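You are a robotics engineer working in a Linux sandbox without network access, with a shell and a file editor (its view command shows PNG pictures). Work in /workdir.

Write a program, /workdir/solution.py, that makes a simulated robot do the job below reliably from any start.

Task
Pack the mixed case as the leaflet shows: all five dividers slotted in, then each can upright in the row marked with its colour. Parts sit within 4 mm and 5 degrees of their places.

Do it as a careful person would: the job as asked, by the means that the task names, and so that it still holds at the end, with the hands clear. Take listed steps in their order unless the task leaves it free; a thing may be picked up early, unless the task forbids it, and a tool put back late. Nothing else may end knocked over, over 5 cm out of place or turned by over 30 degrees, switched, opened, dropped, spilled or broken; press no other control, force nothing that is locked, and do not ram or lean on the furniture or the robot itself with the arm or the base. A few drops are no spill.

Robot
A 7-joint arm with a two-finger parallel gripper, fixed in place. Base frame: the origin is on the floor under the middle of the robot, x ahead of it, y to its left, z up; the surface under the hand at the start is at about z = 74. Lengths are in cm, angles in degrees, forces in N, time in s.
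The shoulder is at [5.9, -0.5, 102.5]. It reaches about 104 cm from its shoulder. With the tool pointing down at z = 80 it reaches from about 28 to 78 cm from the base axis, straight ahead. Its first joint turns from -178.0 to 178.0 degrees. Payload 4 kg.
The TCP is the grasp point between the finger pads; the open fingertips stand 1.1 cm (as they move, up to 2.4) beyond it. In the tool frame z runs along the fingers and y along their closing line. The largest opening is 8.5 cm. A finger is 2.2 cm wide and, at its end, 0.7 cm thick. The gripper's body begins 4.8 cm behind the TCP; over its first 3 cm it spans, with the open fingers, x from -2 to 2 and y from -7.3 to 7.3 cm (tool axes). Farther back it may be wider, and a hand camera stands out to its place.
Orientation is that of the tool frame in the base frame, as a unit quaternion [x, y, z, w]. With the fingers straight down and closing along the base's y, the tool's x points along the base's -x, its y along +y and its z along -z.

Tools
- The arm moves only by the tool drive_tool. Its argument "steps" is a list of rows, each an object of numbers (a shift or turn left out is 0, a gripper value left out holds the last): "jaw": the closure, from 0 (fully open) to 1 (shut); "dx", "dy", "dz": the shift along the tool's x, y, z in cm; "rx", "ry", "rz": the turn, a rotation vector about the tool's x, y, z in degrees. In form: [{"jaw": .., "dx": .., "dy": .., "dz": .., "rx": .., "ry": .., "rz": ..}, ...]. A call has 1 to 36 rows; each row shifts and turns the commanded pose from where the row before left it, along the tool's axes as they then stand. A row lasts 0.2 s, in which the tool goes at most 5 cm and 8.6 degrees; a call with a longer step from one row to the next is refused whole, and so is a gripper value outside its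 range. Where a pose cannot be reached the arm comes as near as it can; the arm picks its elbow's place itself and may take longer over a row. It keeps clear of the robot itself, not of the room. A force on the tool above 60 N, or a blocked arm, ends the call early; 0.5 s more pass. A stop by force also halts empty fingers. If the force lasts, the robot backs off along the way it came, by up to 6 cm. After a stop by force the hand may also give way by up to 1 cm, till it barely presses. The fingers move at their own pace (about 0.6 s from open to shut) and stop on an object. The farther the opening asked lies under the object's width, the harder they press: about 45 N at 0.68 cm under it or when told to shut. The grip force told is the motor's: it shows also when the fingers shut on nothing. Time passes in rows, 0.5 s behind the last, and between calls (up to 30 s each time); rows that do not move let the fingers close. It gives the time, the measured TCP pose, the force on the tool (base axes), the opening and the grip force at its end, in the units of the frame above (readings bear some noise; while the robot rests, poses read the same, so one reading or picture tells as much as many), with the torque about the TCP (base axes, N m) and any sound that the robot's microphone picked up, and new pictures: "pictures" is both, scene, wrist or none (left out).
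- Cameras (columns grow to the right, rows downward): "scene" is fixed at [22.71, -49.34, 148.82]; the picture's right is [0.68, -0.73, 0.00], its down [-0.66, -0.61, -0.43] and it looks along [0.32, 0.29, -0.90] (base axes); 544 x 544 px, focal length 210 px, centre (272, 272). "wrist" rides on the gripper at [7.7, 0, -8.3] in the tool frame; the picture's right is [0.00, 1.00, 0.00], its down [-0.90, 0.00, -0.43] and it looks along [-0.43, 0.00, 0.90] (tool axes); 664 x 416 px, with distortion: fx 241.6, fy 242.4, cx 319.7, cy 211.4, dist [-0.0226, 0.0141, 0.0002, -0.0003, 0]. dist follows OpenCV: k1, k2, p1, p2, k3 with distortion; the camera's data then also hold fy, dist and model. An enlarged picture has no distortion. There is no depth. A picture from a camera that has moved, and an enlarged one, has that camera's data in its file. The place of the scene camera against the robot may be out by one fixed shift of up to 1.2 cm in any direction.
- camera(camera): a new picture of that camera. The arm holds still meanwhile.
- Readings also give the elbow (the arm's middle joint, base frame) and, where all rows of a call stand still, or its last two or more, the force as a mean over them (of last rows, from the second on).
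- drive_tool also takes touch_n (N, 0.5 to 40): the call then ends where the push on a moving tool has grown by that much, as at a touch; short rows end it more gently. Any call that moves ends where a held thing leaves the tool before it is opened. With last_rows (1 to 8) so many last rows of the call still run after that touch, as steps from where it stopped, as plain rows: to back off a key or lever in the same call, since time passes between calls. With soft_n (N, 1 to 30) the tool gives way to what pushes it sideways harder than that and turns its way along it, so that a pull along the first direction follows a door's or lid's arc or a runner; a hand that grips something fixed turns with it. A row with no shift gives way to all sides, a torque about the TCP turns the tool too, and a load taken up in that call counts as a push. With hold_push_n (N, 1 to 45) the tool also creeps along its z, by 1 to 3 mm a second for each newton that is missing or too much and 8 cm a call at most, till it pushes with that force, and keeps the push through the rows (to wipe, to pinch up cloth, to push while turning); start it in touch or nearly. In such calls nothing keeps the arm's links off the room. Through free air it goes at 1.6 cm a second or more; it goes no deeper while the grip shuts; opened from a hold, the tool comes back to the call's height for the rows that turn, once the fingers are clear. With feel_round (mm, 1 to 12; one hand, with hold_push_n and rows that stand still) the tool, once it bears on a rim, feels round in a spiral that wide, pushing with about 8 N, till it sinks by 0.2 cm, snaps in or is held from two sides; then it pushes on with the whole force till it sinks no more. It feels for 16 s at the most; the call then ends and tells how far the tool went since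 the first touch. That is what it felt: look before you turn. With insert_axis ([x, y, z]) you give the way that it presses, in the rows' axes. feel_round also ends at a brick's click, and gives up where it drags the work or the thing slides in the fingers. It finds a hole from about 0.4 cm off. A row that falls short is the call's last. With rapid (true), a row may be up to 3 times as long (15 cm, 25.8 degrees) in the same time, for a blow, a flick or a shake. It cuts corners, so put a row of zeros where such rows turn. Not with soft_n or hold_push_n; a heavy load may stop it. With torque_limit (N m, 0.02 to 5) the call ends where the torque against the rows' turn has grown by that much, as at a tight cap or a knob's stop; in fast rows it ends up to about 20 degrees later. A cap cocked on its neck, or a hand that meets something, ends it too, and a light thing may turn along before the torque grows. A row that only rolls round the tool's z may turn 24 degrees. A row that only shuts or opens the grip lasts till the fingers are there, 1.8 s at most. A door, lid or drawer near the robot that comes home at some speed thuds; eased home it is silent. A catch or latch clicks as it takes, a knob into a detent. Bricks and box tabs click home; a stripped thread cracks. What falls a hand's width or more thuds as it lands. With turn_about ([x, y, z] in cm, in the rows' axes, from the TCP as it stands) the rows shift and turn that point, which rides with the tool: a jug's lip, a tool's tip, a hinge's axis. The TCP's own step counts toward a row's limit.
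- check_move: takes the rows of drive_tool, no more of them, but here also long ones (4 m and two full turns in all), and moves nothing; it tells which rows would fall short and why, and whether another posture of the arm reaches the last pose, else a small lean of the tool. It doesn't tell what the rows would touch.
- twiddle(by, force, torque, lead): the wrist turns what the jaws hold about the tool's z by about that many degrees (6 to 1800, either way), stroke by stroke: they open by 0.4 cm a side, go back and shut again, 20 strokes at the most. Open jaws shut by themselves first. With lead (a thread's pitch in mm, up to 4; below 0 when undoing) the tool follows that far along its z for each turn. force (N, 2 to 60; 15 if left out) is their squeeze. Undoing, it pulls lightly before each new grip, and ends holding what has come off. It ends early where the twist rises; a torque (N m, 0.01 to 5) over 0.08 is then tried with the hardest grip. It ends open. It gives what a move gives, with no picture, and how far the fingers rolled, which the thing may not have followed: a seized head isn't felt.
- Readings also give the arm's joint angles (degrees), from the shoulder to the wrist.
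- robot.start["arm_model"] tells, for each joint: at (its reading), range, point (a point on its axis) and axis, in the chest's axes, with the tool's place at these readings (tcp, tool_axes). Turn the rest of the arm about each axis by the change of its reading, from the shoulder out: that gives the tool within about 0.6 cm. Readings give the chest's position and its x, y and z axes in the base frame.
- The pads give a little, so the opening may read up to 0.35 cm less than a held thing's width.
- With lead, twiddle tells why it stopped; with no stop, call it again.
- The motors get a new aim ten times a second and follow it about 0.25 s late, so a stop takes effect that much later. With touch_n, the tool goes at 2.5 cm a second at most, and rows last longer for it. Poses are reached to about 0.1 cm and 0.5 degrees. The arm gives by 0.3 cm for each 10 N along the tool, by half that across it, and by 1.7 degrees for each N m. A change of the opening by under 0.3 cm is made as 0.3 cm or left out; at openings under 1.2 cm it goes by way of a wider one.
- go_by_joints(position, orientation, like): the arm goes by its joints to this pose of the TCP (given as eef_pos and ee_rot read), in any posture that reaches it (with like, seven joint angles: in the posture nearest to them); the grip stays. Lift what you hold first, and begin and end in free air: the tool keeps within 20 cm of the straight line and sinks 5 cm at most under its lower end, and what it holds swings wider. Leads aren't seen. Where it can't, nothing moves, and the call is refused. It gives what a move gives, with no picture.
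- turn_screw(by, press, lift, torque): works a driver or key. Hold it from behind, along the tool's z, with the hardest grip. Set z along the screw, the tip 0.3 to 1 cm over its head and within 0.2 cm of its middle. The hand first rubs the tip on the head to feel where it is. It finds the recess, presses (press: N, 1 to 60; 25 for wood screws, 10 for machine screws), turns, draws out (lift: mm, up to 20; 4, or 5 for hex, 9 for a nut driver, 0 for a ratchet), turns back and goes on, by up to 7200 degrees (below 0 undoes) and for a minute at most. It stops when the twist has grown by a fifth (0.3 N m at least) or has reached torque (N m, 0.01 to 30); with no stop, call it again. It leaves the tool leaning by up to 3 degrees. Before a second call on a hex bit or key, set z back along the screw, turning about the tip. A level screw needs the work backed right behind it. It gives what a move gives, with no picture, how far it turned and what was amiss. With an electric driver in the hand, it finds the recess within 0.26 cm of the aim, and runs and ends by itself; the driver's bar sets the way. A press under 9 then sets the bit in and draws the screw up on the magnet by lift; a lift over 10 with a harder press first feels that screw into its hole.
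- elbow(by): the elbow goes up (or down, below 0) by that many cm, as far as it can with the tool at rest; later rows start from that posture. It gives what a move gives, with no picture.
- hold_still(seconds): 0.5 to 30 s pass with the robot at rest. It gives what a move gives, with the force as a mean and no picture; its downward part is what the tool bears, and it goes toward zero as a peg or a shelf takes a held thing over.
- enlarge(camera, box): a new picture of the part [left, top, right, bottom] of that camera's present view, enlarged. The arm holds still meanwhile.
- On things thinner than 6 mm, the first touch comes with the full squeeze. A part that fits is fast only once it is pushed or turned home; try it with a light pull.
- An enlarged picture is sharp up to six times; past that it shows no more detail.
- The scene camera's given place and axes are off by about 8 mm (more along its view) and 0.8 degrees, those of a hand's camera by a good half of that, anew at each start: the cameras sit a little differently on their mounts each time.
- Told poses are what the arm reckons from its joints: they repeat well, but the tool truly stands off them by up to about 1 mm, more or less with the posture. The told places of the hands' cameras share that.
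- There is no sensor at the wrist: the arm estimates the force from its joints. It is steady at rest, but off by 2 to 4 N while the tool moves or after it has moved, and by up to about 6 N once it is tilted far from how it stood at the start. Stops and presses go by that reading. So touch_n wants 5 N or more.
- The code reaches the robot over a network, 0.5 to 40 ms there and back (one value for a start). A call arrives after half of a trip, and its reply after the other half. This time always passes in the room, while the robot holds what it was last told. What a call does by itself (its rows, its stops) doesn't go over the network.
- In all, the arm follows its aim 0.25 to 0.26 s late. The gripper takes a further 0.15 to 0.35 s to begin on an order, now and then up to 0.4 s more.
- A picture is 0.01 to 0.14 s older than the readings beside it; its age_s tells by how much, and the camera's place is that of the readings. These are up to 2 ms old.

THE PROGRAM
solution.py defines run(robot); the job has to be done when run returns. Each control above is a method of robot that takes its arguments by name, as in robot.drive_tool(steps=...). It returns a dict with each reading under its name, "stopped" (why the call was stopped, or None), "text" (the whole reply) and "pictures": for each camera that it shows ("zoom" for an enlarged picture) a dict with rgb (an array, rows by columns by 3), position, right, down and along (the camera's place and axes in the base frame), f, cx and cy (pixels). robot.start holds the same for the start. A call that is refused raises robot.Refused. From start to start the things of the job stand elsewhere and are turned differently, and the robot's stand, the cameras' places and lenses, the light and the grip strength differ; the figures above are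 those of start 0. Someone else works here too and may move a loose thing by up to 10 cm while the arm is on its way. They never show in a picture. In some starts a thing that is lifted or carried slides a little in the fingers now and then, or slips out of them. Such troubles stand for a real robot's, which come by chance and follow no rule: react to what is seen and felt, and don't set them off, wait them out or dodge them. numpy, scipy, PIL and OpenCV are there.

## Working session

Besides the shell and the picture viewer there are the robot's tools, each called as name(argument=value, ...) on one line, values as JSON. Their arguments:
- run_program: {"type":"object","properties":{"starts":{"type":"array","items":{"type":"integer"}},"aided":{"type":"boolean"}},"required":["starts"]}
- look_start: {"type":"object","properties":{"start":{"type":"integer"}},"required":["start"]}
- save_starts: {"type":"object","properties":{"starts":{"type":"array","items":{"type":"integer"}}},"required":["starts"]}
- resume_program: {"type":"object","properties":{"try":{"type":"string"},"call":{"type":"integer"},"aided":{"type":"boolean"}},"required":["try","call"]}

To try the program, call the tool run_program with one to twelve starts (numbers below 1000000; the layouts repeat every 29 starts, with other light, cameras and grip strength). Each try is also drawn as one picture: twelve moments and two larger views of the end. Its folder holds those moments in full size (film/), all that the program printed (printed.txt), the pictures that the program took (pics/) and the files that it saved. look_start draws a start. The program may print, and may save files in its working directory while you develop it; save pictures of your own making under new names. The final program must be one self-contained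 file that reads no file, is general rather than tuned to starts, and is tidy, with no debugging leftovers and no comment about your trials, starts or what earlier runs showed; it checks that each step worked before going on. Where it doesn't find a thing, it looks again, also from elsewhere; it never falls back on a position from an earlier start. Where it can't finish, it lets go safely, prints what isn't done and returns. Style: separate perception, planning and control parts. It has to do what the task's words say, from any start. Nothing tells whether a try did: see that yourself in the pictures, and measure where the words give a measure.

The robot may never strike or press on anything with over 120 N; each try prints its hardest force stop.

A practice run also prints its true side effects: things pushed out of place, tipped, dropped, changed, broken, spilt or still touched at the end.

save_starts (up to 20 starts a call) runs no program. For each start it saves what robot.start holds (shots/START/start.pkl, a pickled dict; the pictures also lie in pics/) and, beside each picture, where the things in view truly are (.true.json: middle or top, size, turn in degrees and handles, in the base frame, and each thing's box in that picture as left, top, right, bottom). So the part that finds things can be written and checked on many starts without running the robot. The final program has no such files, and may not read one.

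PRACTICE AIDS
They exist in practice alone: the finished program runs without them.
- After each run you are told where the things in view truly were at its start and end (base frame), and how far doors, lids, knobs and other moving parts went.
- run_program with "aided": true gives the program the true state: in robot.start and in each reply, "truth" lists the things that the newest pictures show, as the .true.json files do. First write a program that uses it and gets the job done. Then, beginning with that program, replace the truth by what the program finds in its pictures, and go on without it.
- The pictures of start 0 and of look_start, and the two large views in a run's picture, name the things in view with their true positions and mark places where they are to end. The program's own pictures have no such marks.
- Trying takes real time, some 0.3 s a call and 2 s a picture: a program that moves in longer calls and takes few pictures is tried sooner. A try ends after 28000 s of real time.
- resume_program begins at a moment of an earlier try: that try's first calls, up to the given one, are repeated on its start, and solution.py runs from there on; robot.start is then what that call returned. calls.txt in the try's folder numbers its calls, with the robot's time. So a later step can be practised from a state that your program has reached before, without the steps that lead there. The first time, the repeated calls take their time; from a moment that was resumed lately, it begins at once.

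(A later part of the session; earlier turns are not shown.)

```bash
cd /workdir; cat src/10_perception.py | head -420
```

```text
# =============================================================================
# Perception
# =============================================================================

class Camera:
    """What is learnt about the wrist camera: the error of its mount and its colour cast."""

    def __init__(self):
        self.mount = np.zeros(6)
        self.gains = np.ones(3, np.float32)


class View:
    """One picture of the wrist camera, with the parts that the hand hides blanked out."""

    def __init__(self, picture, camera, tool, width, held=None):
        self.camera = camera
        self.rgb = np.asarray(picture["rgb"], np.float32)
        u, _, v = np.linalg.svd(np.column_stack([picture[k] for k in ("right", "down", "along")]))
        self.told = Pose(picture["position"], u @ v)
        self.focal = np.array([picture["f"], picture.get("fy", picture["f"])])
        self.centre = np.array([picture["cx"], picture["cy"]]) - 0.5
        self.dist = np.array(picture.get("dist", np.zeros(5)), float)
        self.layers, self.unmasked = {}, self.rgb.copy()
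        hidden = self.silhouette(tool.place(lattice([-2, 2], [-3, 3], [-4.8, -7])))
        for link, side in itertools.product(finger_links(width), (-1, 1)):
            hidden |= self.silhouette(tool.place(np.vstack(link) * [1, side, 1]))
        if held is not None:
            hidden |= self.silhouette(held)
        self.rgb[cv2.dilate(hidden, np.ones((17, 17), np.uint8)) > 0] = np.nan

    def pose(self, mount=None):
        mount = self.camera.mount if mount is None else mount
        return self.told @ Pose(mount[:3], turn(mount[3:]))

    def project(self, points):
        """Pixels of points; those outside the lens's field come out far off the picture."""
        local = self.pose().local(points)
        depth = np.maximum(local[..., 2], 1e-3)
        a, b = local[..., 0] / depth, local[..., 1] / depth
        r2 = a * a + b * b
        k1, k2, p1, p2 = self.dist[:4]
        bounded = np.minimum(r2, 3.0)
        gain = 1 + k1 * bounded + k2 * bounded ** 2
        pixels = np.stack([a * gain + 2 * p1 * a * b + p2 * (bounded + 2 * a * a),
                           b * gain + p1 * (bounded + 2 * b * b) + 2 * p2 * a * b], -1)
        return np.clip(pixels * self.focal + self.centre, -8000, 8000).astype(np.float32)

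    def silhouette(self, points):
        mask = np.zeros(self.rgb.shape[:2], np.uint8)
        points = points[self.pose().local(points)[:, 2] > 0.5]
        if len(points) > 2:
            cv2.fillConvexPoly(mask, cv2.convexHull(self.project(points).round().astype(np.int32)), 1)
        return mask

    def lookup(self, image, points):
        """The values of an image of this view at points in space; NaN where they are not seen."""
        pixels = self.project(points).reshape(-1, 2)
        count = len(pixels)
        pixels = np.resize(pixels, (count // 1024 + 1, 1024, 2))
        values = cv2.remap(image, pixels, None, cv2.INTER_LINEAR, borderValue=(np.nan,) * 4)
        return values.reshape(-1, *image.shape[2:])[:count].reshape(points.shape[:-1] + image.shape[2:])

    def colours(self, points):
        return self.lookup(self.rgb, points) * self.camera.gains

    def shows(self, material, points):
        """How much the picture looks like a material at the points, from 0 to 1."""
        if not self.layers:
            self.layers = materials(cv2.GaussianBlur(self.rgb, (3, 3), 0.7) * self.camera.gains)
        return self.lookup(self.layers[material], points)

    def sees_past(self, points, things):
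        """Which points are not behind one of the things."""
        eye = self.pose().p
        rays = points[:, None] + np.linspace(0.02, 0.6, 24)[:, None] * (eye - points)[:, None]
        clear = np.ones(len(points), bool)
        for thing in things:
            clear &= thing.distance(rays).min(1) > 0.3
        return clear

    def reproject(self, points, mount):
        """Where points seen at their heights would lie with another camera mount."""
        rays = self.pose().local(points)
        pose = self.pose(mount)
        rays = rays @ pose.R.T
        return pose.p + rays * ((points[:, 2] - pose.p[2]) / rays[:, 2])[:, None]


def mean_seen(values, axis=0, least=1):
    """The mean of the values that are not NaN; NaN where there are too few."""
    seen = np.isfinite(values)
    count = seen.sum(axis)
    return np.where(count >= least, np.where(seen, values, 0).sum(axis) / np.maximum(count, 1), np.nan)


def ramp(values, low, high):
    return np.clip((values - low) / (high - low), 0, 1)


def materials(rgb):
    """For each material of the job, how much every pixel of a white-balanced picture looks like it."""
    hue, saturation, value = cv2.split(cv2.cvtColor(np.nan_to_num(rgb), cv2.COLOR_RGB2HSV))

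    def tint(middle, spread):
        return ramp(np.abs(wrap(hue - middle)), spread + 6, spread)

    table = tint(214, 10) * ramp(saturation, 0.14, 0.2) * ramp(saturation, 0.48, 0.4)
    light = value / (np.median(value[table > 0.8]) if (table > 0.8).sum() > 2000 else 90)
    layers = {"orange": tint(22, 11) * ramp(saturation, 0.55, 0.66),
              "blue": tint(219, 11) * ramp(saturation, 0.42, 0.54),
              "red": tint(-6, 11) * ramp(saturation, 0.4, 0.54),
              "black": ramp(light, 0.85, 0.6) * ramp(saturation, 0.5, 0.35) * (1 - 0.8 * table),
              "metal": ramp(saturation, 0.22, 0.13) * ramp(light, 0.45, 0.7),
              "card": tint(31, 7) * ramp(saturation, 0.2, 0.3) * ramp(saturation, 0.68, 0.58),
              "table": table}
    return {name: (layer + 0 * rgb[..., 0]).astype(np.float32) for name, layer in layers.items()}


def whiteness(colours):
    """High for white things, low for the bluish table and for brown or coloured things."""
    return np.minimum(colours[..., 0], 1.6 * colours[..., 2]) + 10


def soften(errors, scale):
    """Errors whose squares grow only slowly past a scale, so that outliers do not sway a fit."""
    return np.sign(errors) * scale * np.sqrt(np.log1p((errors / scale) ** 2))


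def peak_offsets(response, offsets):
    """The place and height of the peak in each row; the height is 0 for rows not wholly seen."""
    seen = np.isfinite(response).all(1)
    response = np.nan_to_num(response)
    index = response.argmax(1)
    seen &= (index > 0) & (index < len(offsets) - 1)
    index = np.clip(index, 1, len(offsets) - 2)
    left, middle, right = (response[np.arange(len(index)), index + k] for k in (-1, 0, 1))
    fraction = 0.5 * (right - left) / np.maximum(2 * middle - left - right, 1e-9)
    return offsets[index] + np.clip(fraction, -1, 1) * (offsets[1] - offsets[0]), middle * seen


def peaks(scores, spacing, least=0.0):
    """The indices of the local maxima above a least score, best first."""
    found = np.argwhere((scores == ndimage.maximum_filter(scores, spacing)) & (scores > least))
    return found[np.argsort(-scores[tuple(found.T)])]


class Area:
    """A level grid of places to search."""

    def __init__(self, low, high, step):
        self.low, self.step = np.array(low[:2], float), step
        self.xs, self.ys = (np.arange(a, b, step) for a, b in zip(low[:2], high[:2]))
        self.shape = len(self.xs), len(self.ys)

    @classmethod
    def around(cls, point, reach, step):
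        return cls(point[:2] - reach, point[:2] + reach, step)

    def points(self, z):
        return lattice(self.xs, self.ys, [z]).reshape(*self.shape, 3)

    def point(self, index):
        return self.low + self.step * np.array(index)


# ---- The case and the leaflet ------------------------------------------------

def search_white_outline(views, area, points, normals, yaws):
    """The best few level poses of an outline with white inside it, as pairs of score and pose."""
    probes = np.stack([points - 0.2 * normals, points + 0.8 * normals], 1)
    margin = gap(probes, np.zeros(2)).max() + 1
    wide = Area(area.low - margin, area.point(area.shape) + margin, area.step)
    images = [np.log(whiteness(cv2.GaussianBlur(view.rgb, (3, 3), 0.8))) for view in views]
    layers = {z: mean_seen(np.array([view.lookup(image, wide.points(z)) for view, image in zip(views, images)]))
              for z in np.unique(probes[..., 2].round(1))}

    def window(probe):
        i, j = np.round((probe[:2] + margin) / area.step).astype(int)
        return layers[probe[2].round(1)][i:i + area.shape[0], j:j + area.shape[1]]

    scores = np.array([sum(np.nan_to_num(np.clip(window(inner) - window(outer), -0.2, 0.4))
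                           for inner, outer in probes @ turn(yaw * UP).T) for yaw in yaws]) / len(points)
    return [(scores[k, i, j], level(*area.point((i, j)), 0, yaws[k])) for k, i, j in peaks(scores, 7)[:5]]


def rim_outline(step):
    """Points on the outer edge of the case's rim, apart from the handles, and their normals."""
    along = np.arange(-14.0, 14.01, step)
    across = np.array([v for v in np.arange(-10.5, 10.51, step) if abs(v) > 5.7])
    points, normals = [], []
    for side in (-1, 1):
        points += [lattice(along, [side * CASE_HALF[1]], [RIM]), lattice([side * CASE_HALF[0]], across, [RIM])]
        normals += [np.tile(side * Y, (len(along), 1)), np.tile(side * X, (len(across), 1))]
    return np.vstack(points), np.vstack(normals)


def measure_rim(view, case, reach, things):
    """Rim edges near their places: as seen, in the case's frame, their normals, and those of all in view."""
    points, normals = rim_outline(0.5)
    wanted = ((case.local(view.pose().p) - points) * normals).sum(1) < 0.3
    wanted &= view.sees_past(case.place(points + 0.4 * normals), things)
    points, normals = points[wanted], normals[wanted]
    offsets = np.arange(-reach - 0.3, reach + 0.3, 0.04)
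    profiles = whiteness(view.colours(case.place(points[:, None] + offsets[:, None] * normals[:, None])))
    slopes = -ndimage.gaussian_filter1d(profiles, 2.0, order=1, mode="nearest") / 0.04
    found, strength = peak_offsets(slopes / profiles.mean(1, keepdims=True), offsets)
    good = strength > 0.5
    seen = case.place(points + found[:, None] * normals)
    return seen[good], points[good], normals[good], normals[np.isfinite(profiles).all(1)]


def measure_lids(views, case, cans):
    """The lids of packed cans as seen and in the case's frame, and how many should have been seen."""
    seen, model, visible = [], [], 0
    for view, can in itertools.product(views, cans):
        expected = case.place(can.pose.p)
        if lid_in_view(view, expected):
            visible += 1
            lid, contrast = centre_lid(view, expected)
            if contrast > 0.22:
                seen.append(lid)
                model.append(can.pose.p)
    return np.reshape(seen, (-1, 3)), np.reshape(model, (-1, 3)), visible


def fit_case(views, case, packed=(), others=(), calibrate=False):
    """Refine the case's pose on its rim and on the lids of its cans, and if asked the camera's mount.

    The packed cans are given in the case's frame. Gives the pose, the share of the visible
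    features that bear it out, and whether these are enough to fix it.
    """
    camera = views[0].camera
    lids, cells, lids_visible = measure_lids(views, case, packed)
    for reach in (1.5, 0.8, 0.4, 0.3) if calibrate else (0.9, 0.3):
        things = [can.at(case @ can.pose) for can in packed] + list(others)
        edges = [measure_rim(view, case, reach, things) for view in views]
        model, normals, in_view = (np.vstack([edge[k] for edge in edges]) for k in (1, 2, 3))
        start = np.r_[case.p[:2], case.yaw, camera.mount if calibrate else []]

        def misfit(x):
            pose = level(x[0], x[1], 0, x[2])
            seen = [view.reproject(edge[0], x[3:]) if calibrate else edge[0] for view, edge in zip(views, edges)]
            errors = np.r_[((pose.local(np.vstack(seen)) - model) * normals).sum(1),
                           0.5 * np.tile((pose.local(lids) - cells)[:, :2].ravel(), 4)]
            return np.r_[soften(errors, reach / 5), 0.05 * (x[:3] - start[:3]), 0.6 * reach * x[3:]]

        fit = optimize.least_squares(misfit, start)
        case = level(fit.x[0], fit.x[1], 0, fit.x[2])
        if calibrate:
            camera.mount = fit.x[3:]
    on_rim = np.abs(fit.fun[:len(model)]) < soften(0.12, reach / 5)
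    found = np.abs(normals[on_rim, :2]).sum(0) + 10 * (gap(case.local(lids), cells) < 0.45).sum()
    expected = np.abs(in_view[:, :2]).sum(0) + 10 * lids_visible
    log("  case", case.p[:2], round(case.yaw, 2), "found", found, "of", expected, "lids", lids_visible)  # dev
    return case, ((found + 6) / (expected + 6)).min(), found.min() >= 8


def find_case(views, area, yaws, packed=(), calibrate=False):
    """Search an area for the case and give its pose, or None."""
    camera = views[0].camera
    mount, best = camera.mount, (0.5, None, camera.mount)
    for _, guess in search_white_outline(views, area, *rim_outline(1.75), yaws):
        camera.mount = mount
        pose, share, fixed = fit_case(views, guess, packed, calibrate=calibrate)
        if fixed and share > best[0]:
            best = share, pose, camera.mount
    camera.mount = best[2]
    return best[1]


def balance_white(views, case):
    """Take the floor of the empty case as neutral."""
    floor = case.place(lattice(np.arange(-8, 9, 2), np.arange(-6, 7, 2), [TABLE + CASE_FLOOR]))
    white = np.nanmedian([view.lookup(view.rgb, floor) for view in views], (0, 1))
    views[0].camera.gains = (white.mean() / white).astype(np.float32)


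def search_leaflet(views, area):
    """The leaflet as a solid, or None."""
    slope = math.cos(math.radians(LEAFLET_LEAN)) * UP + math.sin(math.radians(LEAFLET_LEAN)) * X
    points = [TABLE * UP + y * Y for y in np.linspace(-19, 19, 12)]
    normals = [-slope] * 12
    for side, height in itertools.product((-1, 1), (3, 7, 11, 15, 19)):
        points.append(TABLE * UP + side * LEAFLET_HALF[0] * Y + height * slope)
        normals.append(side * Y)
    found = search_white_outline(views, area, np.array(points), np.array(normals), np.arange(-20, 21, 2))
    if not found or found[0][0] < 0.12:
        return None
    sheet = Pose(TABLE * UP + LEAFLET_HALF[1] * slope, np.column_stack([Y, slope, np.cross(Y, slope)]))
    return Box(found[0][1] @ sheet, [*LEAFLET_HALF + 0.5, 1.0])


# ---- Standing cans -----------------------------------------------------------

def lid_evidence(view, area, z):
    """How much each place of a level area looks like the middle of a lid: a grey disc within rings."""
    points = area.points(z)
    colours = np.log(view.colours(points) + 10)
    seen = np.isfinite(colours[..., 0]).astype(np.float32)
    du, dv = (np.nan_to_num(ndimage.gaussian_filter(colours, (0.7, 0.7, 0), order=order)) / area.step
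              for order in ((1, 0, 0), (0, 1, 0)))
    energy = (du ** 2 + dv ** 2).sum(-1) + 0.15
    reach = round(3.0 / area.step)
    u, v = area.step * np.mgrid[-reach:reach + 1, -reach:reach + 1]
    radius, double = np.hypot(u, v), 2 * np.arctan2(v, u)
    ring, disc = (radius > 2.1) & (radius < 2.95), radius < 1.9

    def gather(image, weights, shape):
        return cv2.filter2D(image, -1, (weights * shape / shape.sum()).astype(np.float32),
                            borderType=cv2.BORDER_CONSTANT)

    roundness = (gather((du ** 2 - dv ** 2).sum(-1) / energy, np.cos(double), ring)
                 + gather(2 * (du * dv).sum(-1) / energy, np.sin(double), ring))
    grey = gather(np.nan_to_num(view.shows("metal", points)), 1, disc)
    return np.where(gather(seen, 1, ring) > 0.9, roundness * grey, np.nan)


def rim_contrast(view, image, centres, spokes):
    """How much brighter than its surroundings a lid's rim would be round each centre, in the spokes' plane."""
    brightness = np.log(image.min(-1) + 10)
    inner, rim, outer = (view.lookup(brightness, centres[:, None] + radius * spokes) for radius in (2.37, 2.62, 2.87))
    return np.nan_to_num(np.clip(rim - inner, -0.3, 0.3) + np.clip(rim - outer, -0.3, 0.3)).mean(1)


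def centre_lid(view, point):
    """The middle of the level lid near a point, from the bright ring of its rim, and that ring's contrast."""
    for reach, step in ((0.6, 0.1), (0.1, 0.025)):
        shifts = np.arange(-reach, reach + step / 2, step)
        centres = point + lattice(shifts, shifts, [0])
        contrast = rim_contrast(view, view.rgb, centres, circle(1, 48))
        point = centres[contrast.argmax()]
    return point, contrast.max()


def lid_in_view(view, point):
    """Whether a lid at a point would show whole, and from near and steeply enough to be made out."""
    sight = view.pose().p - point
    return norm(sight) < min(42, 1.55 * sight[2]) and np.isfinite(view.colours(point + circle(3.3, 12))).all()


def paint_of(views, lid):
    """The colour of the can under a lid, and the share of its shoulder that shows this colour."""
    shares, weights = [], []
    for view in views:
        towards = view.pose().p - lid
        shoulder = np.array([lid + radius * heading(angle_of(towards) + side) - drop * UP
                             for radius, drop in ((3.0, 0.7), (3.15, 1.2)) for side in range(-60, 61, 15)])
        share = np.array([mean_seen(view.shows(colour, shoulder), least=6) for colour in COLOURS])
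        shares.append(np.nan_to_num(share))
        weights.append(np.isfinite(share[0]) * np.clip(gap(towards, 0 * UP) / towards[2], 0.05, 0.5) + 1e-6)
    shares = np.average(shares, 0, weights)
    return COLOURS[shares.argmax()], shares.max()


def find_standing_cans(views, area, case):
    """The cans that stand on the table or in the case within an area; an unsure colour is None."""
    points = area.points(LID + CASE_FLOOR / 2)
    evidence = np.array([lid_evidence(view, area, LID + CASE_FLOOR / 2) for view in views])
    weights = np.isfinite(evidence) * np.array([norm(points - view.pose().p) ** -4 for view in views])
    score = (np.nan_to_num(evidence) * weights).sum(0) / np.maximum(weights.sum(0), 1e-20)
    cans = []
    for i, j in peaks(score, round(8 / area.step), 0.28):
        guess = np.r_[points[i, j, :2], LID + CASE_FLOOR * over_case(case, points[i, j])]
        lid, contrast = centre_lid(views[weights[:, i, j].argmax()], guess)
        colour, share = paint_of([view for view, weight in zip(views, weights[:, i, j]) if weight > 0], lid)
        if score[i, j] + contrast > 0.8 or (share > 0.4 and score[i, j] + contrast + share > 1.05):
            cans.append(Can(colour if share > 0.2 else None, Pose(lid)))
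            cans[-1].debug = (score[i, j], contrast, share, (weights[:, i, j] > 0).sum(), guess)  # dev
    return cans


def read_labels(views, case, things):
    """The colour marked on the walls for each row of the case, or None if they are not made out."""
    votes = np.full((len(views), 2, len(ROWS), len(COLOURS)), np.nan)
    for (k, view), (n, side), (row, u) in itertools.product(enumerate(views), enumerate((-1, 1)), enumerate(ROWS)):
        eye = case.local(view.pose().p)
        if side * eye[1] - CASE_HALF[1] > 0.25 * (eye[2] - RIM):
            patch = case.place(lattice(u + np.arange(-2, 2.1), [side * CASE_HALF[1]], RIM - np.array([1.9, 2.6])))
            patch = patch[view.sees_past(patch, things)]
            votes[k, n, row] = [mean_seen(view.shows(colour, patch), least=4) for colour in COLOURS]
    votes = np.nan_to_num(mean_seen(votes.reshape(-1, len(ROWS), len(COLOURS))))
    rows, colours = optimize.linear_sum_assignment(-votes)
    return [COLOURS[k] for k in colours] if (votes[rows, colours] > 0.45).sum() >= 3 else None


# ---- Standing dividers -------------------------------------------------------

def warmth(colours):
    return np.log((colours[..., 0] + 10) / (colours[..., 2] + 10))


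def edge_evidence(left, middle, right):
    """How much three colours in a row look like a divider's top edge: browner or lighter than its sides."""
    lighter = np.log((middle[..., 0] + 10) / (np.maximum(left[..., 0], right[..., 0]) + 10))
    browner = warmth(middle) - np.maximum(warmth(left), warmth(right))
    brown = ramp(warmth(middle), -0.05, 0.15) * ramp(warmth(middle), 1.0, 0.8)
    return brown * np.tanh(np.maximum(0, np.maximum(lighter / 0.25, browner / 0.3)))


def trace_top_edge(views, line, half_length):
    """Refine a level frame whose x axis lies near a divider's top edge; gives it and the share seen."""
    stations, offsets = np.arange(-half_length, half_length + 0.01, 0.25), np.arange(-1.2, 1.21, 0.04)
    for _ in range(2):
        points = line.place(lattice(stations, offsets, [0])).reshape(len(stations), -1, 3)
        strips = [view.colours(points) for view in views]
        response = mean_seen(np.array([edge_evidence(c[:, :-20], c[:, 10:-10], c[:, 20:]) for c in strips]))
        response = ndimage.gaussian_filter1d(response, 2.5, mode="nearest")
        found, strength = peak_offsets(response, offsets[10:-10])
        fit = optimize.least_squares(lambda x: strength * (x[0] + x[1] * stations - found), [0, 0],
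                                     loss="cauchy", f_scale=0.06)
        line = line @ level(0, fit.x[0], 0, math.degrees(math.atan(fit.x[1])))
    close = (strength > 0.2) & (np.abs(fit.x[0] + fit.x[1] * stations - found) < 0.15)
    return line, close.sum() / max(20, np.isfinite(response).all(1).sum())


def measure_divider(views, line, least_sharpness):
    """The standing divider whose top edge lies near a frame's x axis and ends sharply enough, or None."""
```

```bash
cd /workdir; cat src/10_perception.py | tail -n +420; cat src/30_control.py
```

```text
    """The standing divider whose top edge lies near a frame's x axis and ends sharply enough, or None."""
    line, share = trace_top_edge(views, line, 10)
    step = 0.05
    stations = np.arange(-22, 22, step)
    points = line.place(lattice(stations, [-0.6, 0, 0.6], [0])).reshape(-1, 3, 3)
    strips = np.moveaxis([view.colours(points) for view in views], 2, 0)
    covered = np.cumsum(np.nan_to_num(mean_seen(edge_evidence(*strips)) - 0.3)) * step
    left, middle, right = np.clip(warmth(strips), -0.5, 0.6)
    presence = mean_seen(middle - np.minimum(left, right))
    rise = np.nan_to_num(ndimage.gaussian_filter1d(presence, 7, order=1, mode="nearest")) / step
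    options = []
    for kind, chamfers in itertools.product(DIVIDER_LENGTH, np.arange(0.2, 1.4, 0.1)):
        span = round((DIVIDER_LENGTH[kind] - chamfers) / step)
        ends = np.sqrt(np.maximum(rise[:-span], 0) * np.maximum(-rise[span:], 0))
        score = ends + 0.15 * (covered[span:] - covered[:-span])
        best = score.argmax()
        options.append((score[best], ends[best], kind, stations[best] + span * step / 2))
    _, sharpness, kind, centre = max(options)
    if share < 0.6 or sharpness < least_sharpness:
        return None
    line, _ = trace_top_edge(views, line @ Pose(centre * X), DIVIDER_LENGTH[kind] / 2 - 1)
    divider = Divider(kind, line.shifted(-DIVIDER_HEIGHT / 2 * UP))
    divider.debug = share, sharpness  # dev
    return divider


def is_seated(views, divider):
    """Whether the views show a top edge where that of the divider should be."""
    expected = divider.pose @ Pose(DIVIDER_HEIGHT / 2 * UP)
    line, share = trace_top_edge(views, expected, divider.half[0] - 1.5)
    ends = expected.local(line.place(np.outer([-1, 1], divider.half[0] * X)))
    log("  seated?", ends[:, 1], round(share, 2))  # dev
    return share > 0.55 and np.abs(ends[:, 1]).max() < 0.4


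def find_standing_dividers(views, area, yaws):
    """The dividers that stand in their racks within an area."""
    points = area.points(RACKED_TOP)
    mosaic = mean_seen(np.array([view.colours(points) for view in views])).astype(np.float32)
    reach = round(10 / area.step)
    score, direction = np.zeros(area.shape), np.zeros(area.shape)
    for yaw in yaws:
        side = np.round(0.55 * heading(yaw + 90)[:2] / area.step).astype(int)
        evidence = edge_evidence(np.roll(mosaic, side, (0, 1)), mosaic, np.roll(mosaic, -side, (0, 1)))
        end = np.round(reach * heading(yaw)[1::-1]).astype(int)
        kernel = cv2.line(np.zeros((2 * reach + 1,) * 2, np.float32), reach - end, reach + end, 1)
        total = cv2.filter2D(np.nan_to_num(evidence), -1, kernel / kernel.sum(), borderType=cv2.BORDER_CONSTANT)
        direction[total > score] = yaw
        score = np.maximum(score, total)
    dividers = []
    for i, j in peaks(score, round(2.5 / area.step), 0.22)[:40]:
        if all(divider.distance(points[i, j]) > 1.5 for divider in dividers):
            divider = measure_divider(views, level(*points[i, j], direction[i, j]), 0.05)
            if divider and all(other.distance(divider.pose.p) > 1.5 for other in dividers):
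                divider.debug += (score[i, j],)  # dev
                dividers.append(divider)
    return dividers


# =============================================================================
# Control
# =============================================================================

class Trouble(Exception):
    """A step did not go as planned, so the table needs a new look."""


class Arm:
    """Moves the arm, keeps its latest readings and watches what it holds."""

    def __init__(self, robot):
        self.robot, self.camera = robot, Camera()
        self.held = self.grip = None
        self.read(robot.start)

    @property
    def load(self):
        """The outline of what the fingers hold, in the tool frame."""
        return self.grip.pose.local(self.held.outline) if self.held else np.zeros((0, 3))

    def carried(self):
        """The held thing where it now is."""
        return self.held.at(self.pose @ self.grip.pose.inverse())

    def read(self, reply):
        self.pose = Pose(reply["eef_pos"], Rotation.from_quat(reply["ee_rot"]).as_matrix())
        self.width = reply["width"]
        return reply["stopped"]

    def look(self):
        picture = self.robot.camera(camera="wrist")["pictures"]["wrist"]
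        return View(picture, self.camera, self.pose, self.width, self.pose.place(self.load))

    def rows(self, poses, step):
        """Rows that lead from the measured pose through the poses, a step's length at the most."""
        path = [self.pose] + list(poses)
        shares = [max(norm(b.p - a.p) / step, angle_between(a, b) / 7.0, 1e-6) for a, b in zip(path, path[1:])]
        run = np.r_[0, np.cumsum(shares)]
        rows, last = [], self.pose
        for mark in np.linspace(0, run[-1], math.ceil(run[-1]) + 1)[1:]:
            k = min(np.searchsorted(run, mark) - 1, len(shares) - 1)
            pose, = blend(path[k], path[k + 1], [(mark - run[k]) / shares[k]])
            change = last.inverse() @ pose
            values = np.r_[change.p, Rotation.from_matrix(change.R).as_rotvec(degrees=True)]
            rows.append(dict(zip(("dx", "dy", "dz", "rx", "ry", "rz"), values.tolist())))
            last = pose
        return rows

    def drive(self, poses, step, **options):
        """Follow the poses and give the reason if the robot stopped on the way."""
        rows, stopped = self.rows(poses, step), None
        while rows and not stopped:
            stopped = self.read(self.robot.drive_tool(steps=rows[:36], **options))
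            rows = rows[36:]
            log("   at", self.pose.p, "err", self.pose.p - poses[-1].p, round(angle_between(self.pose, poses[-1]), 1), "w", self.width, (stopped or "")[:60])  # dev
            if self.held:
                self.check_hold("left the tool" in (stopped or ""))
        return stopped

    def check_hold(self, alarm):
        """Notice if the held thing is gone, or if a can has slid so far that it hangs by its neck."""
        name, grip = self.held.name, self.grip
        if alarm:
            self.read(self.robot.hold_still(seconds=0.5))
            log("   alarm", self.width)  # dev
        if self.width < 0.5 * grip.width:
            self.held = self.grip = None
            raise Trouble(f"the {name} slipped out of the fingers")
        if self.width < grip.width - 0.4:
            neck = fingertip(self.width) - NECK_HEIGHT / 2
            self.grip = dataclasses.replace(grip, pose=grip.pose.at_height(neck), width=self.width)
            alarm = True
        if alarm:
            raise Trouble(f"the {name} slid in the fingers")

    def near(self, pose, distance, angle):
        return norm(self.pose.p - pose.p) < distance and angle_between(self.pose, pose) < angle

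    def move(self, poses, step=4.0):
        """Follow poses through free air."""
        stopped = self.drive(poses, step)
        if not stopped and not self.near(poses[-1], 0.4, 1.5):
            stopped = self.drive(poses[-1:], step)
        if not self.near(poses[-1], 1.0, 3.0):
            raise Trouble(f"the arm did not arrive ({stopped})")

    def settle(self, pose):
        """Trim the tool's pose as finely as the arm allows."""
        for _ in range(3):
            if not self.near(pose, 0.06, 0.2):
                self.move([pose])

    def feel(self, pose, step=0.5, force=8.0):
        """Go straight towards a pose until something is touched; gives how far short the tool stopped."""
        self.drive([pose], step, touch_n=force)
        return norm(self.pose.p - pose.p)

    def jump(self, pose):
        """Go by the joints to a pose in free air, with the elbow up and the wrist far from its limits."""
        plane = azimuth(wrist_of(pose))
        posture = [plane, 30, 0, 50, 0, 100, swing_and_yaw(pose)[1] - plane]
        with contextlib.suppress(self.robot.Refused):
            self.read(self.robot.go_by_joints(position=pose.p.tolist(), like=[float(q) for q in posture],
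                                              orientation=Rotation.from_matrix(pose.R).as_quat().tolist()))

    def open(self, width):
        self.held = self.grip = None
        if abs(self.width - width) > 0.25:
            self.read(self.robot.drive_tool(steps=[{"jaw": 1 - width / MAX_OPENING}]))

    def take(self, thing, grip):
        """Shut the fingers and tell whether they stopped on the thing's width."""
        self.read(self.robot.drive_tool(steps=[{"jaw": 1.0}]))
        log("   grip", self.width)  # dev
        if abs(self.width - grip.width) > min(0.4, 0.7 * grip.width):
            return False
        error = (thing.pose @ grip.pose).inverse() @ self.pose
        between_pads = Pose(error.p * [1, 0, 1], turn(Rotation.from_matrix(error.R).as_rotvec(degrees=True) * Y))
        self.held, self.grip = thing, dataclasses.replace(grip, pose=grip.pose @ between_pads)
        return True
```

```bash
cd /workdir; cat src/20_planning.py
```

```text
# =============================================================================
# Planning
# =============================================================================

class Place:
    """Where one part belongs: the part in the case's frame, and whether it is there."""

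    def __init__(self, part):
        self.part, self.done, self.failures = part, False, 0

    def thing(self, case):
        return self.part.at(case @ self.part.pose)


class World:
    """What is known about the things on the table."""

    def __init__(self):
        self.case = self.leaflet = None
        self.racks, self.loose = {}, []
        self.places = [Place(Divider(kind, level(x, y, SEATED_TOP - DIVIDER_HEIGHT / 2, yaw)))
                       for kind, x, y, yaw in DIVIDER_PLACES]
        self.footprints = np.zeros((0, 2))

    def add_cells(self, labels):
        for colour, column in itertools.product(COLOURS, COLUMNS):
            self.places.append(Place(Can(colour, level(ROWS[labels.index(colour)], column, LID + CASE_FLOOR))))

    def packed_cans(self):
        return [place.part for place in self.places if place.done and isinstance(place.part, Can)]

    def wanted(self, kind):
        return [place.part for place in self.places if not place.done and isinstance(place.part, kind)]

    def note_racks(self):
        """Put a rack under each kind of standing divider that has none yet."""
        for kind in DIVIDER_LENGTH:
            poses = [thing.pose for thing in self.loose if thing.name == f"{kind} divider" and thing.standing]
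            if poses and (kind not in self.racks or self.racks[kind].distance(poses[0].at_height(TABLE).p) > 0):
                middle = Pose(np.mean([pose.p for pose in poses], 0), poses[0].R).at_height(TABLE)
                self.racks[kind] = Box(middle, [RACK_LENGTH / 2, RACK_SPACING * len(poses) / 2, RACK_HEIGHT])

    def case_solids(self):
        (x, y), z, wall = CASE_HALF, CASE_HEIGHT / 2, CASE_WALL / 2
        boxes = [((0, 0, TABLE), (x, y, CASE_FLOOR))]
        for side in (-1, 1):
            boxes += [((side * (x - wall), 0, TABLE + z), (wall, y, z)),
                      ((0, side * (y - wall), TABLE + z), (x, wall, z)),
                      ((side * (x + 0.5), 0, RIM - 0.8), (0.5, 5, 0.6))]
        return [Box(self.case @ Pose(middle), half) for middle, half in boxes]

    def solids(self, without=None):
        fixed = self.case_solids() + list(self.racks.values()) + [self.leaflet] * bool(self.leaflet)
        return (fixed + [place.thing(self.case) for place in self.places if place.done]
                + [thing for thing in self.loose if thing is not without])

    def note_table(self):
        """Remember where things stand: the table reaches at least that far."""
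        standing = [thing for thing in self.loose if isinstance(thing, Can) and thing.standing]
        points = [solid.pose.place(solid.outline)[:, :2] for solid in standing + self.case_solids()[:1]]
        points = np.vstack([self.footprints] + points)
        self.footprints = points[spatial.ConvexHull(points).vertices]

    def on_table(self, points, margin):
        sides = spatial.ConvexHull(self.footprints).equations
        return (points @ sides[:, :2].T + sides[:, 2]).max(-1) < -margin

    def table_points(self, step, margin):
        """A grid of points that surely lie on the table."""
        grid = lattice(*(np.arange(side.min(), side.max(), step) for side in self.footprints.T))
        return grid[self.on_table(grid, margin)]


# ---- The arm's reach and the hand's room -------------------------------------

def wrist_of(pose):
    return pose.p - WRIST_TO_TCP * pose.R[:, 2]


def swing_and_yaw(pose):
    """The tool's lean from straight down as a rotation vector, and its yaw counted from the arm's plane."""
    axis = np.cross(-UP, pose.R[:, 2])
    swing = axis / max(norm(axis), 1e-9) * math.degrees(math.acos(np.clip(-pose.R[2, 2], -1, 1)))
    plane = azimuth(wrist_of(pose))
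    return swing, plane + wrap(angle_of(turn(-swing) @ pose.R[:, 0]) - plane)


def blend(a, b, fractions):
    """Poses between two tool poses, turning the way round that the wrist can follow."""
    (swing_a, yaw_a), (swing_b, yaw_b) = swing_and_yaw(a), swing_and_yaw(b)
    return [Pose(a.p + f * (b.p - a.p),
                 turn(swing_a + f * (swing_b - swing_a)) @ tool_down(a.p, yaw_a + f * (yaw_b - yaw_a)).R)
            for f in fractions]


def reachable(pose):
    """Whether the arm, elbow up, takes a tool pose well inside its joints' limits."""
    arm = wrist_of(pose) - SHOULDER
    length = norm(arm)
    if not WRIST_RANGE[0] <= length <= WRIST_RANGE[1] or norm(arm[:2]) < 15:
        return False
    drop = math.degrees(math.acos((length ** 2 + FOREARM ** 2 - UPPER_ARM ** 2) / (2 * length * FOREARM)))
    forearm = turn(drop * heading(angle_of(arm) + 90)) @ arm / length
    bend = math.degrees(math.acos(np.clip(forearm @ pose.R[:, 2], -1, 1)))
    swing, yaw = swing_and_yaw(pose)
    return bend < 110 and abs(yaw - angle_of(arm)) < 140 - 0.3 * norm(swing)


def within_reach(pose):
    """The pose, drawn towards the robot as far as the arm's length demands."""
    arm = wrist_of(pose) - SHOULDER
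    excess = norm(arm[:2]) - math.sqrt(max(WRIST_RANGE[1] ** 2 - arm[2] ** 2, 0)) + 0.01
    return pose.shifted(-max(excess, 0) * heading(angle_of(arm)))


def viewpoint(eye, target, yaw, yaws=range(-180, 180, 15)):
    """A tool pose that puts the camera near the eye point, facing the target, turned near a yaw."""
    for pull, pitch in itertools.product(np.arange(0, 40, 4), (18, 5)):
        place = eye - pull * heading(azimuth(eye))
        sight = (target - place) / norm(target - place)
        axis = np.cross(-UP, sight)
        swing = turn(axis / max(norm(axis), 1e-9) * math.degrees(math.acos(-sight[2])))
        for change in sorted(yaws, key=abs):
            axes = swing @ tool_down(place, yaw + change, pitch).R
            pose = Pose(place - axes @ CAMERA_IN_TOOL, axes)
            if reachable(pose) and -axes[2, 2] > 0.6:
                return pose
    return None


def box_points(*spans):
    """Points on the surface of a box that is given by its spans along x, y and z."""
    points = lattice(*(np.linspace(low, high, math.ceil((high - low) / 1.8) + 1) for low, high in spans))
    return points[(np.isclose(points, np.min(spans, 1)) | np.isclose(points, np.max(spans, 1))).any(1)]


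@functools.lru_cache(None)
def hand_points(width):
    """Points on the fingers, the gripper's body, the camera and the wrist, in the tool frame."""
    finger = np.vstack([np.linspace(a, b, math.ceil(norm(b - a).max() / 0.7) + 1).reshape(-1, 3)
                        for a, b in finger_links(width)])
    finger = np.unique(np.vstack([finger, finger * [0, 1, 1]]).round(2), axis=0)
    parts = [finger, finger * [1, -1, 1],
             box_points((-2, 2), (-3.6, 3.6), (-8, -4.8)), box_points((-5.4, -2), (-2, 2), (-12, -8.5)),
             box_points((6.3, 9.8), (-1.6, 1.6), (-12, -8.2)), box_points((2, 8.2), (-5.2, 5.2), (-17, -14))]
    parts += [circle(4.2 if z > -14 else 4.9, 12, z) for z in np.arange(-10.3, -37, -3.2)]
    return np.vstack(parts)


class Obstacles:
    """Measures the room between points and the table or a set of solids."""

    def __init__(self, solids):
        self.solids = solids
        corners = [solid.pose.place(solid.outline) for solid in solids]
        self.low, self.high = np.array([c.min(0) - 3 for c in corners]), np.array([c.max(0) + 3 for c in corners])

    def room(self, points):
        """The least distance, up to 3 cm."""
        least = min(3.0, points[:, 2].min() - TABLE)
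        points = points[points[:, 2] < self.high[:, 2].max()]
        if len(points):
            for k in np.flatnonzero(((self.low < points.max(0)) & (self.high > points.min(0))).all(1)):
                least = min(least, self.solids[k].distance(points).min())
        return least


class Relief:
    """The height of what stands on the table, widened by a margin."""

    def __init__(self, solids, margin):
        self.area = Area((-20, -110), (125, 110), 0.5)
        self.heights = np.full(self.area.shape, TABLE, np.float32)
        for solid in solids:
            corners = solid.pose.place(solid.outline)
            low, high = self.cells(corners.min(0) - 0.5), self.cells(corners.max(0) + 1)
            xs, ys = self.area.xs[low[0]:high[0]], self.area.ys[low[1]:high[1]]
            zs = np.arange(corners[:, 2].max(), corners[:, 2].min() - 0.5, -0.5)
            inside = solid.distance(lattice(xs, ys, zs)).reshape(len(xs), len(ys), len(zs)) < 0.25
            patch = self.heights[low[0]:high[0], low[1]:high[1]]
            np.maximum(patch, (inside * zs).max(-1), out=patch, casting="unsafe")
        size = 2 * round(margin / self.area.step) + 1
        self.heights = cv2.dilate(self.heights, cv2.getStructuringElement(cv2.MORPH_ELLIPSE, (size, size)))

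    def cells(self, points):
        cells = np.round((points[..., :2] - self.area.low) / self.area.step).astype(int)
        return np.clip(cells, 0, np.array(self.area.shape) - 1)

    def lowest(self, places, offsets):
        """How low origins at level places may go before one of the offset points touches."""
        cells = self.cells(places[..., None, :2] + offsets[..., :2])
        return (self.heights[cells[..., 0], cells[..., 1]] - offsets[..., 2]).max(-1)


# ---- Paths -------------------------------------------------------------------

HEADROOM = 2.5
MAX_SLIDE = 5.3


def plan_transit(world, start, goal):
    """Tool poses from start to goal: up, across above every can, and down."""
    relief = Relief(world.solids() if world.case else [], 3.0)
    poses = blend(start, goal, np.linspace(0, 1, 24))
    offsets = np.array([hand_points(MAX_OPENING) @ pose.R.T for pose in poses])
    height = max(relief.lowest(np.array([pose.p for pose in poses]), offsets).max(),
                 LID + CASE_FLOOR - offsets[..., 2].min()) + HEADROOM
    return [within_reach(pose.at_height(max(pose.p[2], height))) for pose in poses] + [goal]


def outermost(points, count):
    """A well spread selection of points, beginning with the one farthest along the tool."""
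    chosen = [points[:, 2].argmax()]
    distances = norm(points - points[chosen[0]])
    while len(chosen) < count:
        chosen.append(distances.argmax())
        distances = np.minimum(distances, norm(points - points[chosen[-1]]))
    return points[chosen]


def lifted(world, thing, grip):
    """The tool's pose with the held thing raised clear of the table, its rack or the case."""
    bottom = thing.pose.place(thing.outline)[:, 2].min()
    if over_case(world.case, thing.middle, 1.0):
        support = RIM
    else:
        support = TABLE + RACK_HEIGHT * isinstance(thing, Divider)
    return (thing.pose @ grip.pose).shifted(max(support + MAX_SLIDE - bottom, 0) * UP)


def plan_carry(world, relief, thing, grip, target):
    """Tool poses that bring a thing over a target pose and keep it low on the way, or None."""
    start, goal = lifted(world, thing, grip), lifted(world, thing.at(target), grip)
    load, hand = grip.pose.local(thing.outline), hand_points(round(grip.width, 1))
    points = np.vstack([load, outermost(hand[hand[:, 2] > -18], 70), outermost(hand[hand[:, 2] <= -18], 20)])
    headroom = np.where(np.arange(len(points)) < len(load), MAX_SLIDE, HEADROOM)
    fractions = np.linspace(0, 1, 49)
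    a, b = start.p[:2], goal.p[:2]
    detours = [point for point in world.table_points(6.0, 2.0) if gap(a, point) + gap(point, b) < gap(a, b) + 25]
    entries = [b] + list(b + circle(6.0, 8)[:, :2])
    routes = [[a, b]] + [[a, via, entry, b] for via in [a] + detours for entry in entries]
    places, lengths = [], []
    for route in map(np.array, routes):
        run = np.r_[0, np.cumsum(gap(route[1:], route[:-1]) + 1e-6)]
        places.append(np.column_stack([np.interp(fractions * run[-1], run, side) for side in route.T]))
        lengths.append(run[-1])
    places, steps = np.array(places), np.array(lengths)[:, None] * fractions[1]
    best = (np.inf, None, None)
    for timing in (ramp(fractions, 0.1, 0.85), ramp(fractions, 0.6, 0.95), ramp(fractions, 0.05, 0.4)):
        poses = blend(start, goal, timing)
        offsets = np.array([points @ pose.R.T for pose in poses])
        heights = relief.lowest(places, offsets - np.outer(headroom, UP))
        heights = ease_heights(heights, steps, start.p[2], goal.p[2])
        drops = heights + offsets[:, :len(load), 2].min(1) - TABLE
        costs = (steps * (1 + 0.35 * drops)).sum(1) + np.abs(np.diff(heights)).sum(1) + heights[:, [0, -1]].sum(1)
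        wrists = np.dstack([places, heights]) - WRIST_TO_TCP * np.array([pose.R[:, 2] for pose in poses])
        spans = norm(wrists - SHOULDER)
        costs[((spans > WRIST_RANGE[1]) | (spans < WRIST_RANGE[0])).any(1)] = np.inf
        k = costs.argmin()
        if costs[k] < best[0]:
            best = costs[k], np.column_stack([places[k], heights[k]]), poses
    return None if best[1] is None else [Pose(p, pose.R) for p, pose in zip(*best[1:])]


def ease_heights(heights, steps, first, last):
    """Height profiles that climb early and sink late.

    Within 3 cm of its ends a path keeps the height that it has just outside, for there
    the room was measured exactly, without the relief's margin.
    """
    count = heights.shape[1]
    rows, columns = np.arange(len(heights))[:, None], np.arange(count)
    near = np.where(steps * count > 7, np.ceil(3 / steps), 0).astype(int)
    heights = heights[rows, np.clip(columns, near, count - 1 - near)]
    heights = np.maximum(heights, np.maximum(first * (columns <= near), last * (columns >= count - 1 - near)))
    heights = ndimage.maximum_filter1d(heights, 3)
    apart = np.abs(columns[:, None] - columns)
    return (heights[:, None] - np.maximum(steps[..., None], 0.5) * apart).max(-1)


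# ---- Grips -------------------------------------------------------------------

@dataclasses.dataclass
class Grip:
    """A way to hold a thing: the tool's pose in the thing's frame, and the openings on it and round it."""
    pose: Pose
    width: float
    opening: float
    release: float
    cost: float


@dataclasses.dataclass
class Move:
    """A thing, a grip for it and the pose in which to put it down."""
    thing: object
    grip: Grip
    target: Pose


def backed_off(pose, distance):
    return pose @ Pose(-distance * UP)


def can_grips(can):
    tilts = (0, 12, 24, 36, 46, -12, -22) if can.standing else (0, 15, 30, 45, 60, 75, 90)
    return [Grip(tool_down(-(3.1 if tilt < 70 else 5.0) * UP, yaw, tilt), 2 * CAN_RADIUS, MAX_OPENING, 7.6,
                 0.05 * abs(tilt)) for tilt in tilts for yaw in range(0, 360, 15)]


def divider_grips(divider):
    """Grips on the faces from the top edge; those at the middle, deep and straight, are best."""
    grips = []
    for offset, depth, tilt, yaw in itertools.product((0, -2, 2, -4, 4, -7.2, 7.2), (3.0, 2.2),
                                                      (0, -15, 15, -30, 30), (0, 180)):
        tips = tool_down([offset, 0, DIVIDER_HEIGHT / 2 - depth], yaw, tilt)
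        grips.append(Grip(backed_off(tips, fingertip(DIVIDER_THICKNESS)), DIVIDER_THICKNESS, 2.0, 2.0,
                          0.3 * abs(offset) + 0.04 * abs(tilt) + (3.0 - depth)))
    return grips


def crowding(obstacles, pose, widths, least):
    """A cost for having the hand at a pose and bringing it there; infinite without the least room."""
    if not (reachable(pose) and reachable(pose.shifted(3 * UP))):
        return np.inf
    room = 3.0
    for distance, width in [(0, width) for width in widths] + [(d, widths[0]) for d in (2.5, 5, 9)]:
        room = min(room, obstacles.room(backed_off(pose, distance).place(hand_points(width))))
        if room < least:
            return np.inf
    stretch = norm(wrist_of(pose) + 10 * UP - SHOULDER) - WRIST_RANGE[1]
    return 2 * max(0.0, 1.2 - room) + 0.4 * max(0.0, stretch)


def choose_target(obstacles, tool, grip, targets):
    """The least cost at which a grip can put its thing into one of the target poses, and that pose."""
    best = np.inf, None
    options = [(cost + 0.003 * abs(swing_and_yaw(target @ grip.pose)[1] - swing_and_yaw(tool)[1]), target)
               for target, cost in targets(grip)]
    for cost, target in sorted(options, key=lambda option: option[0]):
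        if cost < best[0]:
            cost += crowding(obstacles, target @ grip.pose, (grip.release, grip.width), 0.3)
            best = (cost, target) if cost < best[0] else best
    return best


def plan_move(world, thing, grips, targets):
    """The best way to bring a thing into one of the target poses, given with their costs; or None."""
    solids = world.solids(without=thing)
    obstacles, relief = Obstacles(solids), Relief(solids, 1.5)
    picks = [(grip.cost + crowding(obstacles, thing.pose @ grip.pose, (grip.opening, grip.width), 0.45), grip)
             for grip in grips]
    best = np.inf, None
    for cost, grip in sorted(picks, key=lambda pick: pick[0]):
        if cost >= best[0] - 0.3:
            break
        extra, target = choose_target(obstacles, thing.pose @ grip.pose, grip, targets)
        if cost + extra < best[0] and plan_carry(world, relief, thing, grip, target):
            best = cost + extra, Move(thing, grip, target)
    return best[1]


def place_targets(world, place):
    """The poses in which a grip may bring a part into its place, with their costs."""
    pose = place.thing(world.case).pose

    def targets(grip):
        if isinstance(place.part, Divider):
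            return [(pose @ level(0, 0, 0, yaw), 0.0) for yaw in (0, 180)]
        poses = [pose @ level(0, 0, 0, yaw - grip.pose.yaw) for yaw in range(45, 360, 90)]
        return [(p, 0.04 * gap((p @ grip.pose).place(CAMERA_IN_TOOL), world.case.p)) for p in poses]

    return targets


def table_targets(world, can):
    """Free spots, near a can and easy to reach, on which to stand it for a new grip."""
    obstacles = Obstacles([solid for solid in world.solids(without=can)])
    spots, grid = [], world.table_points(2.0, CAN_RADIUS)
    for x, y in np.vstack([grid] + [can.middle[:2]] * int(world.on_table(can.middle[:2], 1.0) and not can.standing)):
        spot = level(x, y, LID)
        room = obstacles.room(spot.place(np.vstack([circle(5.0, 16, z) for z in (-12.7, -8, -2)])))
        if room > 0 and reachable(tool_down([x, y, LID + 8], azimuth(spot.p))):
            spots.append((0.04 * gap(spot.p, can.middle) + 0.01 * gap(spot.p, world.case.p) - 0.5 * room, spot))
    chosen = []
    for cost, spot in sorted(spots, key=lambda entry: entry[0]):
        if all(gap(spot.p, other.p) > 7 for _, other in chosen):
            chosen.append((cost, spot))
    return lambda grip: [(spot @ level(0, 0, 0, yaw - grip.pose.yaw), cost)
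                         for cost, spot in chosen[:8] for yaw in range(0, 360, 30)]
```

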